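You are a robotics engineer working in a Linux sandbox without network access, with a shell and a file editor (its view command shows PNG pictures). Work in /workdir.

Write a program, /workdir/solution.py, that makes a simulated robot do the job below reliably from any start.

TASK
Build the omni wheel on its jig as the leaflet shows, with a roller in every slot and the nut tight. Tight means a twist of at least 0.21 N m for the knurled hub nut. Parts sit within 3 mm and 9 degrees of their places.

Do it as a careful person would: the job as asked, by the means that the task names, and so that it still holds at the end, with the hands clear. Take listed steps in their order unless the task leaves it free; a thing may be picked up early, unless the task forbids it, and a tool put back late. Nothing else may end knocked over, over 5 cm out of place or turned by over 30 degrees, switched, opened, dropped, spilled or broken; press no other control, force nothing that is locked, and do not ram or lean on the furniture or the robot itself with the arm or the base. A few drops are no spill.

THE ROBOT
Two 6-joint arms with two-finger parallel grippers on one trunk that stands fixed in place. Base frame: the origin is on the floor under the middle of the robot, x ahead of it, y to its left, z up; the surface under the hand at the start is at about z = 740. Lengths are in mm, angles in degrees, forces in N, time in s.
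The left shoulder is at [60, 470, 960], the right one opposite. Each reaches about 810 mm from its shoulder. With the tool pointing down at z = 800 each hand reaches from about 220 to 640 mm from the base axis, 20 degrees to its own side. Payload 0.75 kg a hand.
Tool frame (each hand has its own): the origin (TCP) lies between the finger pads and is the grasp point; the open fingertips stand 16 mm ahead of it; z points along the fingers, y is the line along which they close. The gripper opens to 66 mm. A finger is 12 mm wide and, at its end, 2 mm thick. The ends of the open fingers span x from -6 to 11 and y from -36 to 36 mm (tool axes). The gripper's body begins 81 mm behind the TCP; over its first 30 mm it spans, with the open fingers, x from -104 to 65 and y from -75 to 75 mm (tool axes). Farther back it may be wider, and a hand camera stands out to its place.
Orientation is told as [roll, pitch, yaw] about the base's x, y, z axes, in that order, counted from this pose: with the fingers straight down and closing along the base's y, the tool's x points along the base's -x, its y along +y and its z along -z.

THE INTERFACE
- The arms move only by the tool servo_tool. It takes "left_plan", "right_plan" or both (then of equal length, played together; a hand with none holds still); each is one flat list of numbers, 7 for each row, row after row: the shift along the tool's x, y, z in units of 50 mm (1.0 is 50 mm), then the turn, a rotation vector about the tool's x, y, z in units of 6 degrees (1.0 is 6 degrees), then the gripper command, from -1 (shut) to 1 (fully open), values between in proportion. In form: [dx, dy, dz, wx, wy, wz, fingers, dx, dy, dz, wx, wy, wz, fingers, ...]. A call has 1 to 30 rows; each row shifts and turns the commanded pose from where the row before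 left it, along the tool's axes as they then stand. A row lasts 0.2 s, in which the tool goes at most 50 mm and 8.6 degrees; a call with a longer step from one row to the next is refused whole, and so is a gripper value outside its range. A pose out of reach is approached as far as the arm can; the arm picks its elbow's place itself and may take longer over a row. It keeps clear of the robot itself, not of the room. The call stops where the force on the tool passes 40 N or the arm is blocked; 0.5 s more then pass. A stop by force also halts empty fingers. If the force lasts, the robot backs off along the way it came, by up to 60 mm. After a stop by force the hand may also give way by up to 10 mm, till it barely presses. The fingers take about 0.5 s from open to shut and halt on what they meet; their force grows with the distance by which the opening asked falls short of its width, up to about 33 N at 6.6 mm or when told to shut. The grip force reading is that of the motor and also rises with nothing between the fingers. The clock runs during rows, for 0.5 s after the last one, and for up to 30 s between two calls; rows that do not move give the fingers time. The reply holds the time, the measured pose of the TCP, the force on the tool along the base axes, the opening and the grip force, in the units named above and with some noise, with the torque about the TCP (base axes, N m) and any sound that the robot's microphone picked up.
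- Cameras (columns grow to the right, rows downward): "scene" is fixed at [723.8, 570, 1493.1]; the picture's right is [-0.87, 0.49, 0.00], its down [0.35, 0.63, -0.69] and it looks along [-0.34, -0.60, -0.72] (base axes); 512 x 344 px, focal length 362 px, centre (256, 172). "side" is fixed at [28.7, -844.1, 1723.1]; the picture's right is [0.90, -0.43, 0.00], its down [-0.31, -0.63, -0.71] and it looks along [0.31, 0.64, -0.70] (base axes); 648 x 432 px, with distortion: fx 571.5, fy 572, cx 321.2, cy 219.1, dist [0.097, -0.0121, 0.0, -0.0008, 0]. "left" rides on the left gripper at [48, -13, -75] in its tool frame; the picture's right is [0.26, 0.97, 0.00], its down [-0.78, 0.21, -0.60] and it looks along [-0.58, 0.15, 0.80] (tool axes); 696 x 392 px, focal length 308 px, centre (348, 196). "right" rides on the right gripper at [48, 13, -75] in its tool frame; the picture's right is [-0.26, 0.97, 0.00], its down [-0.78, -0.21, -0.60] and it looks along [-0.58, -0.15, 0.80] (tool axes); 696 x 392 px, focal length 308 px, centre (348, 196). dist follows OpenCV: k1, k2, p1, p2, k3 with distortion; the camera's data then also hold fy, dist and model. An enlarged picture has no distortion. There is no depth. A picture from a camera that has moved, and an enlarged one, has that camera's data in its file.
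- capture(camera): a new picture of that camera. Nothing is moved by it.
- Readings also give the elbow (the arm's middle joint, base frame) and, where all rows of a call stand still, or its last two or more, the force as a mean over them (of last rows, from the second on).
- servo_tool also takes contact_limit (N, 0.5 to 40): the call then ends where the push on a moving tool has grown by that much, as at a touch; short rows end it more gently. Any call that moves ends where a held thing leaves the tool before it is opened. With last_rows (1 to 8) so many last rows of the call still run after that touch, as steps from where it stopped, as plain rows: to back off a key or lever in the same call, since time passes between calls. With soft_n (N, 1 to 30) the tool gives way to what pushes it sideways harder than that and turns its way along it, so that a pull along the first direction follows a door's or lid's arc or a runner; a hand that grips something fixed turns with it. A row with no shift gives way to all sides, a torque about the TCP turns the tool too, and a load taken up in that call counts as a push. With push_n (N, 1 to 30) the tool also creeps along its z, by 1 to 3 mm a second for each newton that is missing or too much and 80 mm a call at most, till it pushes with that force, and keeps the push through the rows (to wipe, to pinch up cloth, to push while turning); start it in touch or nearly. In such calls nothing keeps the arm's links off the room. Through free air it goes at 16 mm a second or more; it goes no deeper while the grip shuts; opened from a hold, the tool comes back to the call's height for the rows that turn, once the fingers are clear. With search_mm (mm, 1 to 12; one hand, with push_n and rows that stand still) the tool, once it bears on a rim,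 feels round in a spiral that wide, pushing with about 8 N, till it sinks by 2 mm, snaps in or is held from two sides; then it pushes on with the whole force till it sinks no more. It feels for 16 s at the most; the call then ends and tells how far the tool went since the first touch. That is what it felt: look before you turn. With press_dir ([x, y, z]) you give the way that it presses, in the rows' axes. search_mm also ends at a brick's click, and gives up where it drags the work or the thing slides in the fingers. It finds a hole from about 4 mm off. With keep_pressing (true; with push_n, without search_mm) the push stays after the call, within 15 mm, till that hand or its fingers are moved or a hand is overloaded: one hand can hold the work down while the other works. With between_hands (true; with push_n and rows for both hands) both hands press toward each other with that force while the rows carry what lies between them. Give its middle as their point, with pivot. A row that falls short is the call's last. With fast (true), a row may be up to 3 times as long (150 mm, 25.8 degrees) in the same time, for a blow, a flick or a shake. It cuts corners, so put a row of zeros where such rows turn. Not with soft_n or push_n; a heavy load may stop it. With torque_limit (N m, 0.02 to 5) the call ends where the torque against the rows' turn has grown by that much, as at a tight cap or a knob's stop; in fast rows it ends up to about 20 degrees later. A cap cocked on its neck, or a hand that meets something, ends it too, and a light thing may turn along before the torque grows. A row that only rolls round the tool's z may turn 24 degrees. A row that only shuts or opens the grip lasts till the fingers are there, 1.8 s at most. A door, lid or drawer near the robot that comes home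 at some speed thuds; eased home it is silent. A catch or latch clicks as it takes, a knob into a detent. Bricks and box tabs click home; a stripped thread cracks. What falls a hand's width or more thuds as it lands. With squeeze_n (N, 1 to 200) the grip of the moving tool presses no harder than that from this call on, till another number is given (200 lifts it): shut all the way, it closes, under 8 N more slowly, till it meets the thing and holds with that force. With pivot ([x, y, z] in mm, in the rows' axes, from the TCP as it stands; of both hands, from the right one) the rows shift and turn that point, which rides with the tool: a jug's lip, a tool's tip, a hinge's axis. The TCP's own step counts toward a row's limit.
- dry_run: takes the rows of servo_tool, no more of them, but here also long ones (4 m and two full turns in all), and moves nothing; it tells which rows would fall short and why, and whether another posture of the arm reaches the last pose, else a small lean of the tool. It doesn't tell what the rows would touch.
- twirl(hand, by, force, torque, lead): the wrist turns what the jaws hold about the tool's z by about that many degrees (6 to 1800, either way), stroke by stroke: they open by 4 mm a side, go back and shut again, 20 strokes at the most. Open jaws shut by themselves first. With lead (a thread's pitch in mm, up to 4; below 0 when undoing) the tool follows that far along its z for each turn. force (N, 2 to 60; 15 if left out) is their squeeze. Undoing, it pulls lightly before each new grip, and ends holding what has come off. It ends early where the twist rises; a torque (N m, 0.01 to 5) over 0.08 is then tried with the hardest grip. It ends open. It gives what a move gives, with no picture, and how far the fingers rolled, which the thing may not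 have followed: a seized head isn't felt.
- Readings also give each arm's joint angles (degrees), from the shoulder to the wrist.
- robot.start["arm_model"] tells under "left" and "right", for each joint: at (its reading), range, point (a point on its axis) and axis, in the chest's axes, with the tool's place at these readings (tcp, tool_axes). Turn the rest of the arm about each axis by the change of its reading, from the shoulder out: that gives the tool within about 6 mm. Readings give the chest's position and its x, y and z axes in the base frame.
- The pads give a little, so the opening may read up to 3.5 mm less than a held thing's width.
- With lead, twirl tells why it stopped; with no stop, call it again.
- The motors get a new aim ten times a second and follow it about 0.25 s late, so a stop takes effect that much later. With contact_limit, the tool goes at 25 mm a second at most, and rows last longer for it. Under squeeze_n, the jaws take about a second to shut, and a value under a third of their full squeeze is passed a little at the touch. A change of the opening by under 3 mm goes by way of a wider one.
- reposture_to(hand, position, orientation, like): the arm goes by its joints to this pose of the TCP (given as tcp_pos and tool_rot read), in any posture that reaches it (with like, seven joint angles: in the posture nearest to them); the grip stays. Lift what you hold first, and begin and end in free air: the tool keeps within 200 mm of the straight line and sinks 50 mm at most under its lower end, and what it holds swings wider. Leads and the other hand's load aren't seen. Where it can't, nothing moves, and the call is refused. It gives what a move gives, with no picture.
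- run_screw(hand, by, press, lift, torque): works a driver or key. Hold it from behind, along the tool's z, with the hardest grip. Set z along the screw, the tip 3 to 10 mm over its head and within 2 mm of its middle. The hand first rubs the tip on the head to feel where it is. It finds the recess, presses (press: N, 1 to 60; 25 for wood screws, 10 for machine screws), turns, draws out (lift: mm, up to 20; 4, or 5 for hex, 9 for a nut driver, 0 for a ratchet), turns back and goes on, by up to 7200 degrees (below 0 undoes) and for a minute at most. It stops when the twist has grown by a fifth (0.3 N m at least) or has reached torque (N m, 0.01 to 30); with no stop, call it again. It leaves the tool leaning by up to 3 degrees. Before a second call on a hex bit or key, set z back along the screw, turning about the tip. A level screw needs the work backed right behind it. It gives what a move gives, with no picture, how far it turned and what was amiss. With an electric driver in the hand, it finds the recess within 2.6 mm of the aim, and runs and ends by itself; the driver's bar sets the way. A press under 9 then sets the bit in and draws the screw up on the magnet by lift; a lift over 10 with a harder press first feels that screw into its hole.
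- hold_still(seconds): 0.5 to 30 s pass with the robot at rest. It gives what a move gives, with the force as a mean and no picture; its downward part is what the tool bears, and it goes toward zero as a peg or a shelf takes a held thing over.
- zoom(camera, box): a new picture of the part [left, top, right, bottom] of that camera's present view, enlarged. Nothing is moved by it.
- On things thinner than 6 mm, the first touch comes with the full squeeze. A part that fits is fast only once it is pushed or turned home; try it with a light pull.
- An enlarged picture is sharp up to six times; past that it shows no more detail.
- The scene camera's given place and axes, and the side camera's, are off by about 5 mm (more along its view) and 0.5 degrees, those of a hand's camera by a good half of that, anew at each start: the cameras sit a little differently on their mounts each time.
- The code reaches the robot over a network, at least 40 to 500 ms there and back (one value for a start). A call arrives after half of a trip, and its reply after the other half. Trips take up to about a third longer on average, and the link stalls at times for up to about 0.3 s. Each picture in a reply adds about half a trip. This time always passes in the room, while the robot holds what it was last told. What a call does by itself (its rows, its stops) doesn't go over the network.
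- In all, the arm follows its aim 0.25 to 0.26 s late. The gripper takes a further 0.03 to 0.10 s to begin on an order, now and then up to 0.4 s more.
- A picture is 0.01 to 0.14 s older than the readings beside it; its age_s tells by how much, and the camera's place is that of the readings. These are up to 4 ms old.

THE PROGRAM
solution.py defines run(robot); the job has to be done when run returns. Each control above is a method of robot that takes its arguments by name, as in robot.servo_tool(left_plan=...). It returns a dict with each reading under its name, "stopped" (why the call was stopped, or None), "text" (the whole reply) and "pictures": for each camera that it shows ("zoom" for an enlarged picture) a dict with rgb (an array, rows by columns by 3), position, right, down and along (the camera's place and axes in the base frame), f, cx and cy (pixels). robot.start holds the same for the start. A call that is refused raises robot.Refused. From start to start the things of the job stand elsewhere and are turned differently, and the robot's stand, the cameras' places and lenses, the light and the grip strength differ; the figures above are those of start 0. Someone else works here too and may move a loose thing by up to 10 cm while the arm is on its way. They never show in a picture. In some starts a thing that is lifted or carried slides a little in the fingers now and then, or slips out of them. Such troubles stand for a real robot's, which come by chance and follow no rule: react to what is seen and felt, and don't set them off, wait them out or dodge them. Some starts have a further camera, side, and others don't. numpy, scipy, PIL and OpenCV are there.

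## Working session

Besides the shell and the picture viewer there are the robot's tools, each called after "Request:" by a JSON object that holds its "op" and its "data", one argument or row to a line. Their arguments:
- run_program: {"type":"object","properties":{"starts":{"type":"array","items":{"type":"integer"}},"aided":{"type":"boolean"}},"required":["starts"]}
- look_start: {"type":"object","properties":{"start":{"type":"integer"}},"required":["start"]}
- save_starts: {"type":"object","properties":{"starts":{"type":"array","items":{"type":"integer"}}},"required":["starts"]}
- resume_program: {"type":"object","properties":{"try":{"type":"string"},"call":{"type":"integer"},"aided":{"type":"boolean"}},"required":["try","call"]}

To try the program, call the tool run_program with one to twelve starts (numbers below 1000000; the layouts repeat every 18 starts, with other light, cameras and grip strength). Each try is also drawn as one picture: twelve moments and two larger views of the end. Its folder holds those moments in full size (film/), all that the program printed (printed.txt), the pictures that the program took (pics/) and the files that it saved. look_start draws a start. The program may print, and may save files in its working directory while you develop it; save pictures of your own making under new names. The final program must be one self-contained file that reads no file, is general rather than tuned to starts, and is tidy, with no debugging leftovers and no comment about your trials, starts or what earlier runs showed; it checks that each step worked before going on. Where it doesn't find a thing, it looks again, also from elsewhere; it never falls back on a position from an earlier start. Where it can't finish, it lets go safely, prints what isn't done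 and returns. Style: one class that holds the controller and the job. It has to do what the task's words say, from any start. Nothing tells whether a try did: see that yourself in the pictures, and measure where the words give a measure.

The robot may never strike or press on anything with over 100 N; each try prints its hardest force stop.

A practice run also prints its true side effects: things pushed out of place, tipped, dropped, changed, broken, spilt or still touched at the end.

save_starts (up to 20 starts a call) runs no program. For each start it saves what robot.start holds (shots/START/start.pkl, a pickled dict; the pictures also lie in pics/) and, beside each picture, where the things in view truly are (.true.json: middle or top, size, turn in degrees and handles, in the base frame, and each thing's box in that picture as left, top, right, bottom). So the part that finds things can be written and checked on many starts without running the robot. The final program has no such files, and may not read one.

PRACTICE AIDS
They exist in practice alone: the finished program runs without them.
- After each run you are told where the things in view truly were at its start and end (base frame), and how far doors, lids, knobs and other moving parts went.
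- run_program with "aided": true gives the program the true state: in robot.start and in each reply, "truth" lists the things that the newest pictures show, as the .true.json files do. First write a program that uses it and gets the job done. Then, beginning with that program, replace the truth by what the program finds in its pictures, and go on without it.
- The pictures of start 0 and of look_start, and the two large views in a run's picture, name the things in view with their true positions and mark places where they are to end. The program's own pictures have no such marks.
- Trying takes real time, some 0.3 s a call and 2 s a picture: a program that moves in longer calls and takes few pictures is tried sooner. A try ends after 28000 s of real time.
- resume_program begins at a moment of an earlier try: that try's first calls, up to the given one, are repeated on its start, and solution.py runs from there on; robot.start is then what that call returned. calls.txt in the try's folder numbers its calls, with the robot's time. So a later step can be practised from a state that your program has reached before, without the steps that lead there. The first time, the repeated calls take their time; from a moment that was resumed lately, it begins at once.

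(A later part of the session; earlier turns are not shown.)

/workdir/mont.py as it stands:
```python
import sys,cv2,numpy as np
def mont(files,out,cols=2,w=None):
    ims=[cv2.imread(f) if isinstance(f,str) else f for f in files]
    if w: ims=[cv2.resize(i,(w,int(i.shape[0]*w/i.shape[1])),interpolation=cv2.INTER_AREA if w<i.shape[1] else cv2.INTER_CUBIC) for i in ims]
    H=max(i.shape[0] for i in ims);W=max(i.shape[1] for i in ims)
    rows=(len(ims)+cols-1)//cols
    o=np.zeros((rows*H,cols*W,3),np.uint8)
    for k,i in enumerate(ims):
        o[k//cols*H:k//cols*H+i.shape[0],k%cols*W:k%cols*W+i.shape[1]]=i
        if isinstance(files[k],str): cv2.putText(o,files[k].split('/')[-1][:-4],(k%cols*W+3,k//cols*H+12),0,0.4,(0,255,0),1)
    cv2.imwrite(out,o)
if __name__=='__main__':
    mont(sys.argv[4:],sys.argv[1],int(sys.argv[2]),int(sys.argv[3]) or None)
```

```bash
cd /workdir; grep -vE "settle|refine" runs/019_start0/log.txt | cut -c1-150 | awk 'NR<40 || NR%7==0' | head -70; tail -32 runs/019_start0/log.txt | cut -c1-170; grep " nut " runs/019_start0/log.txt | grep -v refine | awk '{printf "%s:%s/%s ", $1,$3,$4}'
```

```text
423 checkpoint nut
423 plan right nut 6.32 4.00 0 44.00 [54.40 47.74 82.70 -50.28 35.98 93.11]
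425 locate nut 0.48 0.97 0.93
427 grasp [0.46 -0.39 -0.10 0.39 0.89 -0.31]
428 shut 28.70 12.80
432 in hand [1.65 -0.21 -4.51 -0.39 -0.63 -0.12] 0.35
441 gate 1 -0.25 [0.18 0.57 0.19 0.14 0.75 0.04] [-7.90 -8.90 1.80]
441 down -0.25 [0.18 0.57 0.19 0.14 0.75 0.04]
441 checkpoint nut on
443 started 0.09
444 stroke 53.62 -29.38 46.00
446 back0 e [-0.63 2.91 3.55] yaw 0.97 F [-11.00 -7.60 2.00] M -0.03 w 40.50 0.00 {}
448 nut 65.50 65.87 [-0.19 0.20 0.32 0.04 -0.01 0.99]
450 grip [0.63 -0.06 -2.60] 29.40 12.80 0.09
451 turn0 e [-0.49 -0.37 0.70] yaw -0.34 F [-7.50 -10.90 2.70] M 0.14 w 29.50 13.10 {}
453 back1 e [0.88 -0.17 1.59] yaw -0.41 F [-11.40 -6.40 2.90] M -0.15 w 40.00 0.10 {}
455 nut 65.58 65.62 [-0.17 0.18 0.33 0.06 -0.01 0.73]
457 grip [0.35 0.56 1.95] 29.20 13.20 0.05
458 turn1 e [0.26 0.16 1.87] yaw 0.14 F [-7.40 -11.30 1.60] M 0.16 w 28.90 16.20 {}
460 back2 e [0.09 -1.45 -0.42] yaw -0.41 F [-11.40 -6.70 2.30] M -0.12 w 40.30 0.00 {}
462 nut 65.34 65.49 [-0.14 0.18 0.33 0.05 -0.00 0.60]
464 grip [-0.31 0.71 0.39] 28.90 12.80 0.08
465 turn2 e [-0.69 -0.23 1.01] yaw 0.53 F [-5.70 -10.80 2.30] M 0.22 w 28.90 12.40 {}
467 back3 e [1.02 -3.02 0.19] yaw -1.27 F [-12.10 -6.70 3.10] M -0.19 w 39.40 0.00 {}
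469 grip [-0.26 0.48 0.44] 29.10 16.00 0.14
470 turn3 e [-0.04 -0.06 0.56] yaw 0.57 F [-7.50 -10.90 1.50] M 0.18 w 28.80 15.30 {}
472 back4 e [2.61 -0.95 2.48] yaw -0.87 F [-10.40 -5.50 2.60] M -0.17 w 39.90 0.10 {}
474 grip [-0.12 -0.66 -3.07] 29.50 12.60 -0.06
475 turn4 e [-0.28 0.31 0.83] yaw 0.56 F [-7.10 -11.90 2.50] M 0.15 w 29.50 12.70 {}
477 back5 e [2.20 -1.73 2.55] yaw -0.77 F [-11.70 -6.90 2.30] M -0.18 w 40.60 0.10 {}
479 nut 64.62 64.69 [-0.12 0.17 0.34 0.07 0.01 0.59]
481 grip [-2.17 -1.15 -6.07] 29.40 12.40 0.06
484 nut 64.69 64.69 [-0.06 0.18 0.35 0.12 -0.00 0.73]
486 grip [1.54 0.68 4.72] 28.90 12.40 0.12
489 nut 64.69 64.76 [0.00 0.18 0.35 0.14 -0.00 0.75]
492 grip [-0.03 -0.18 1.22] 29.10 12.60 0.14
493 turn5 e [1.56 0.04 1.21] yaw 0.43 F [-5.90 -11.30 2.50] M 0.16 w 28.30 15.00 {}
495 back6 e [2.30 -0.25 1.87] yaw -1.02 F [-9.80 -5.50 1.70] M -0.16 w 39.50 0.00 {}
497 grip [-0.50 -1.16 -4.41] 29.40 12.40 -0.11
502 grip [0.15 1.29 0.54] 29.40 12.40 0.07
513 turn9 e [1.20 -0.10 2.24] yaw 0.11 F [-5.80 -10.50 3.30] M 0.17 w 28.70 15.60 {}
526 turn11 e [0.16 0.24 1.09] yaw 0.47 F [-6.30 -10.90 3.80] M 0.18 w 29.40 12.90 {}
538 back14 e [0.75 1.16 3.11] yaw 0.05 F [-11.70 -7.10 1.80] M -0.06 w 40.30 0.10 {}
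548 back16 e [-0.34 1.82 4.44] yaw 0.31 F [-12.00 -7.70 1.50] M -0.12 w 39.70 0.00 {}
558 grip [1.78 1.93 3.12] 28.70 15.40 0.10
570 grip [-1.51 -0.35 -3.98] 29.20 12.40 -0.01
583 back22 e [1.03 0.26 2.32] yaw -0.29 F [-10.80 -8.00 2.20] M -0.10 w 39.70 0.00 {}
593 grip [0.03 -1.09 -2.77] 29.40 12.80 0.07
605 grip [0.26 -1.18 -2.52] 29.50 12.70 0.07
616 turn28 e [4.69 -1.57 4.39] yaw 0.09 F [-2.20 -7.50 3.80] M 0.15 w 25.80 16.40 {}
628 turn30 e [5.39 -1.96 3.87] yaw -0.18 F [-3.60 -9.70 3.90] M 0.12 w 26.10 15.80 {}
641 back33 e [-0.16 5.37 8.34] yaw 1.31 F [-12.60 -7.70 1.70] M -0.07 w 40.60 0.10 {}
653 nut 57.54 58.68 [0.14 0.42 0.43 0.19 -0.12 0.51]
667 grip [0.30 -1.82 0.32] 29.10 15.60 -0.07
678 turn39 e [4.46 -2.29 5.65] yaw 0.27 F [-4.50 -9.80 3.70] M 0.19 w 25.50 14.40 {}
690 turn41 e [4.46 -2.48 2.53] yaw -0.14 F [-2.20 -8.50 3.20] M 0.25 w 26.60 14.10 {}
702 back44 e [0.35 2.63 2.92] yaw 0.54 F [-10.30 -5.90 2.90] M -0.14 w 39.80 0.00 {}
714 back46 e [-0.02 2.71 2.37] yaw 0.35 F [-7.50 -4.60 1.20] M -0.08 w 40.20 0.00 {}
731 grip [-0.45 -1.41 -0.62] 29.20 16.00 -0.06
742 grip [-0.25 -0.87 -3.06] 29.60 12.40 0.14
752 turn52 e [5.69 -3.07 6.05] yaw -0.90 F [-4.60 -10.10 3.70] M 0.12 w 25.90 13.20 {}
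767 back55 e [-1.41 2.66 3.25] yaw 0.93 F [-12.40 -7.00 1.60] M -0.10 w 40.10 0.10 {}
778 back57 e [0.09 3.18 4.42] yaw 0.48 F [-11.50 -7.10 2.40] M -0.11 w 40.30 0.10 {}
790 grip [0.84 0.27 0.46] 29.20 12.20 0.01
800 grip [0.08 -0.53 0.05] 29.10 12.50 -0.10
811 turn63 e [6.64 -3.22 3.26] yaw -1.18 F [-1.20 -6.00 2.30] M 0.16 w 25.90 16.30 {}
822 turn65 e [7.41 -2.97 5.86] yaw -0.51 F [0.80 -3.70 3.70] M 0.19 w 25.00 14.50 {}
835 back68 e [-0.25 0.11 -0.27] yaw -0.22 F [-11.60 -7.10 2.20] M -0.17 w 40.00 0.10 {}
806 turn62 e [6.13 -1.99 5.66] yaw -0.53 F [-5.40 -10.10 2.20] M 0.18 w 25.20 14.70 {}
808 back63 e [-2.28 3.21 3.28] yaw 1.35 F [-11.60 -8.00 2.00] M -0.09 w 40.20 0.10 {}
809 settle 1 0.79
810 grip [-0.69 -0.89 -3.27] 29.50 12.70 -0.07
811 turn63 e [6.64 -3.22 3.26] yaw -1.18 F [-1.20 -6.00 2.30] M 0.16 w 25.90 16.30 {}
813 back64 e [0.32 -0.89 -0.23] yaw 0.08 F [-10.50 -7.20 2.80] M -0.16 w 39.70 0.10 {}
813 settle 0 0.94
814 grip [0.19 -0.42 -0.13] 29.10 13.50 0.03
815 turn64 e [5.58 -1.92 5.57] yaw -0.28 F [-3.50 -9.10 3.10] M 0.24 w 25.60 14.40 {}
817 back65 e [-1.42 2.88 3.70] yaw 0.91 F [-11.40 -6.50 3.10] M -0.04 w 40.50 0.00 {}
819 refine {jig:0.87 slotted plate:0.63 spoked plate:0.83 hub:0.40 nut:0.90}
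819 nut 56.92 58.37 [0.13 0.57 0.72 0.21 -0.16 0.58]
820 settle 1 0.94
821 grip [0.10 0.44 0.74] 28.90 12.60 0.10
822 turn65 e [7.41 -2.97 5.86] yaw -0.51 F [0.80 -3.70 3.70] M 0.19 w 25.00 14.50 {}
824 back66 e [0.53 3.13 2.61] yaw 0.68 F [-11.80 -6.40 2.60] M -0.10 w 40.00 0.00 {}
826 settle 2 0.57
827 grip [-0.61 -1.04 0.41] 29.00 12.90 0.03
828 turn66 e [6.09 -2.30 4.71] yaw -0.64 F [-3.30 -8.90 3.00] M 0.20 w 25.50 14.80 {}
830 back67 e [-1.48 3.00 2.28] yaw 1.46 F [-11.20 -6.50 2.80] M -0.08 w 40.80 0.20 {}
831 settle 1 0.62
832 grip [-0.17 0.13 -0.64] 28.90 12.60 0.04
833 turn67 e [6.13 -2.31 4.09] yaw -0.84 F [-4.90 -9.30 4.20] M 0.23 w 26.00 16.40 {}
835 back68 e [-0.25 0.11 -0.27] yaw -0.22 F [-11.60 -7.10 2.20] M -0.17 w 40.00 0.10 {}
835 settle 0 0.27
836 grip [0.10 -0.24 -0.54] 28.80 12.00 -0.16
837 turn68 e [5.12 -1.21 4.81] yaw 0.00 F [-3.90 -8.40 3.10] M 0.22 w 25.50 15.10 {}
839 back69 e [0.11 2.87 2.99] yaw 1.01 F [-11.30 -6.90 2.60] M -0.11 w 39.20 0.10 {}
840 settle 1 0.81
841 grip [-0.34 -0.90 -4.12] 29.30 12.40 -0.13
842 turn69 e [6.40 -2.78 3.69] yaw -0.66 F [-4.30 -9.70 3.30] M 0.16 w 26.00 13.00 {}
843 checkpoint end, cpu 33.74
423:right/nut 425:nut/0.48 441:nut/on 448:65.50/65.87 455:65.58/65.62 462:65.34/65.49 479:64.62/64.69 484:64.69/64.69 489:64.69/64.76 517:63.24/63.24 544:61.80/61.18 567:59.74/60.82 578:60.82/61.01 598:59.38/59.59 625:58.14/58.98 653:57.54/58.68 682:57.24/58.60 709:57.16/58.54 740:57.10/58.43 769:56.99/58.39 795:56.95/58.36 819:56.92/58.37 
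```

```bash
cd /workdir && ls runs/019_start0/o | head -8; python3 mont.py v/a.jpg 2 0 runs/019_start0/o/0432_refine_left.jpg runs/019_start0/o/0432_refine_right.jpg runs/019_start0/o/0448_refine_left.jpg runs/019_start0/o/0578_refine_left.jpg runs/019_start0/o/0819_refine_left.jpg runs/019_start0/o/0819_refine_right.jpg;  grep -E "turn|grip" runs/019_start0/log.txt | awk '$1>545 && $1<640' | cut -c1-110
```

```text
0425_locate_right.jpg
0432_refine_left.jpg
0432_refine_right.jpg
0448_refine_left.jpg
0448_refine_right.jpg
0455_refine_left.jpg
0455_refine_right.jpg
0462_refine_left.jpg
546 turn15 e [0.53 -0.44 1.32] yaw 0.04 F [-6.20 -10.20 2.80] M 0.13 w 28.90 12.80 {}
550 grip [0.72 -1.00 -1.19] 29.40 12.70 -0.04
551 turn16 e [-0.48 -0.29 0.48] yaw 0.10 F [-6.30 -11.20 3.60] M 0.15 w 29.40 12.50 {}
554 grip [1.18 1.28 2.21] 29.10 12.80 0.06
555 turn17 e [0.81 -0.23 1.94] yaw -0.18 F [-6.80 -10.40 5.10] M 0.11 w 29.30 15.80 {}
558 grip [1.78 1.93 3.12] 28.70 15.40 0.10
559 turn18 e [1.42 -0.51 2.56] yaw -0.11 F [-4.60 -9.60 4.40] M 0.18 w 28.30 15.70 {}
562 grip [0.12 0.93 2.77] 29.00 13.00 0.06
563 turn19 e [0.47 0.05 2.40] yaw 0.39 F [-5.90 -9.30 4.60] M 0.14 w 28.90 16.70 {}
570 grip [-1.51 -0.35 -3.98] 29.20 12.40 -0.01
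571 turn20 e [-0.29 -0.38 -0.47] yaw 0.61 F [-5.70 -9.60 3.80] M 0.13 w 29.10 15.90 {}
575 grip [-0.50 -1.15 -5.25] 29.50 16.00 0.06
580 grip [0.54 0.08 2.34] 29.40 12.50 0.16
581 turn21 e [2.29 -0.55 1.72] yaw -0.21 F [-7.00 -11.00 3.10] M 0.17 w 28.30 14.70 {}
584 grip [0.88 0.58 2.30] 28.80 12.80 0.05
585 turn22 e [1.11 -0.05 1.40] yaw -0.28 F [-5.40 -8.70 2.90] M 0.13 w 28.70 15.50 {}
588 grip [0.70 0.54 0.54] 29.50 12.60 0.11
589 turn23 e [0.45 -0.26 0.60] yaw -0.41 F [-6.00 -10.30 3.40] M 0.16 w 29.50 11.90 {}
593 grip [0.03 -1.09 -2.77] 29.40 12.80 0.07
594 turn24 e [1.45 -0.08 1.31] yaw -0.24 F [-9.10 -13.10 3.70] M 0.17 w 29.10 15.90 {}
600 grip [-0.24 -2.04 -4.23] 29.20 16.30 -0.06
601 turn25 e [-0.08 0.28 0.26] yaw 0.39 F [-7.50 -11.60 4.10] M 0.21 w 29.30 15.80 {}
605 grip [0.26 -1.18 -2.52] 29.50 12.70 0.07
606 turn26 e [2.54 -0.71 2.09] yaw 0.90 F [-4.00 -9.20 2.40] M 0.25 w 28.60 15.90 {}
610 grip [0.03 0.16 -1.21] 29.70 12.70 0.11
611 turn27 e [5.33 -3.56 4.53] yaw -0.42 F [-3.60 -9.00 4.10] M 0.13 w 26.60 15.70 {}
615 grip [0.05 -0.05 -0.17] 29.20 12.60 0.02
616 turn28 e [4.69 -1.57 4.39] yaw 0.09 F [-2.20 -7.50 3.80] M 0.15 w 25.80 16.40 {}
620 grip [0.14 -2.02 -3.28] 29.20 13.00 -0.04
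621 turn29 e [6.11 -3.17 7.48] yaw 0.16 F [-4.30 -8.00 5.10] M 0.15 w 25.10 14.20 {}
627 grip [1.52 0.35 -0.30] 29.00 12.10 -0.01
628 turn30 e [5.39 -1.96 3.87] yaw -0.18 F [-3.60 -9.70 3.90] M 0.12 w 26.10 15.80 {}
632 grip [0.11 1.16 -0.05] 28.40 16.10 -0.13
633 turn31 e [7.83 -3.82 5.47] yaw -0.69 F [4.00 1.40 5.10] M 0.07 w 23.80 15.50 {}
638 grip [0.41 -0.16 -0.96] 28.70 15.70 0.08
639 turn32 e [7.87 -4.19 5.61] yaw -0.83 F [-4.10 -8.80 3.80] M 0.18 w 25.60 12.50 {}
```

View /workdir/v/a.jpg

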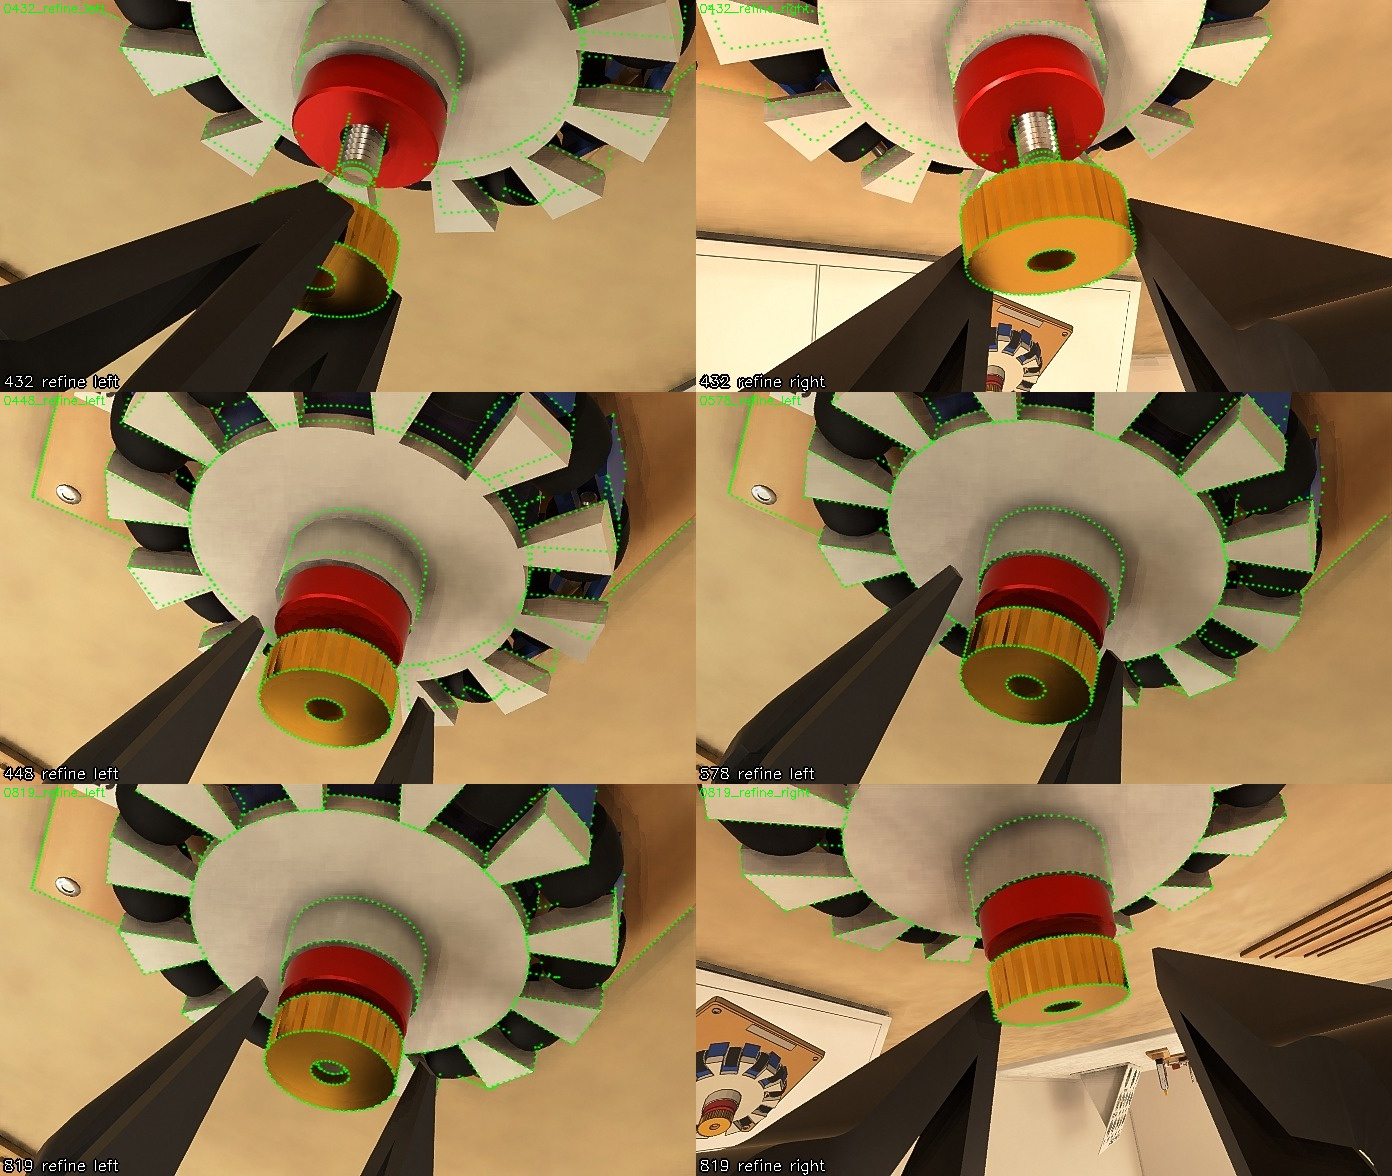

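```bash
cd /workdir && grep -E "refine" runs/019_start0/log.txt | head -12 | cut -c1-150; ls runs/019_start0/film runs/019_start0/pics | head -30; python3 mont.py v/a.jpg 2 0 runs/016_start0/o/0425_locate_right.jpg runs/019_start0/o/0425_locate_right.jpg runs/019_start0/o/0448_refine_right.jpg runs/019_start0/o/0462_refine_right.jpg runs/019_start0/o/0489_refine_right.jpg runs/019_start0/o/0544_refine_right.jpg
```

```text
432 refine {jig:0.37 slotted plate:0.00 spoked plate:0.21 hub:0.38 nut:0.77}
448 refine {jig:0.75 slotted plate:0.67 spoked plate:0.29 hub:0.13 nut:0.89}
455 refine {jig:0.81 slotted plate:0.31 spoked plate:0.29 hub:0.13 nut:0.88}
462 refine {jig:0.71 slotted plate:0.70 spoked plate:0.30 hub:0.30 nut:0.92}
479 refine {jig:0.82 slotted plate:0.66 spoked plate:0.30 hub:0.07 nut:0.88}
484 refine {jig:0.84 slotted plate:0.55 spoked plate:0.30 hub:0.13 nut:0.91}
489 refine {jig:0.83 slotted plate:0.64 spoked plate:0.30 hub:0.00 nut:0.92}
517 refine {jig:0.85 slotted plate:0.60 spoked plate:0.32 hub:0.00 nut:0.90}
544 refine {jig:0.69 slotted plate:0.27 spoked plate:0.68 hub:0.00 nut:0.92}
567 refine {jig:0.87 slotted plate:0.27 spoked plate:0.47 hub:0.00 nut:0.89}
578 refine {jig:0.68 slotted plate:0.41 spoked plate:0.80 hub:0.00 nut:0.85}
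598 refine {jig:0.67 slotted plate:0.51 spoked plate:0.79 hub:0.10 nut:0.89}
runs/019_start0/film:
00_0s.png
01_66s.png
02_104s.png
03_181s.png
04_281s.png
05_391s.png
06_602s.png
07_792s.png
08_981s.png
09_1214s.png
10_1419s.png
11_1674s.png

runs/019_start0/pics:
471_zoom.json
471_zoom.png
473_zoom.json
473_zoom.png
479_zoom.json
479_zoom.png
480_zoom.json
480_zoom.png
496_zoom.json
496_zoom.png
497_zoom.json
497_zoom.png
503_zoom.json
503_zoom.png
504_zoom.json
```

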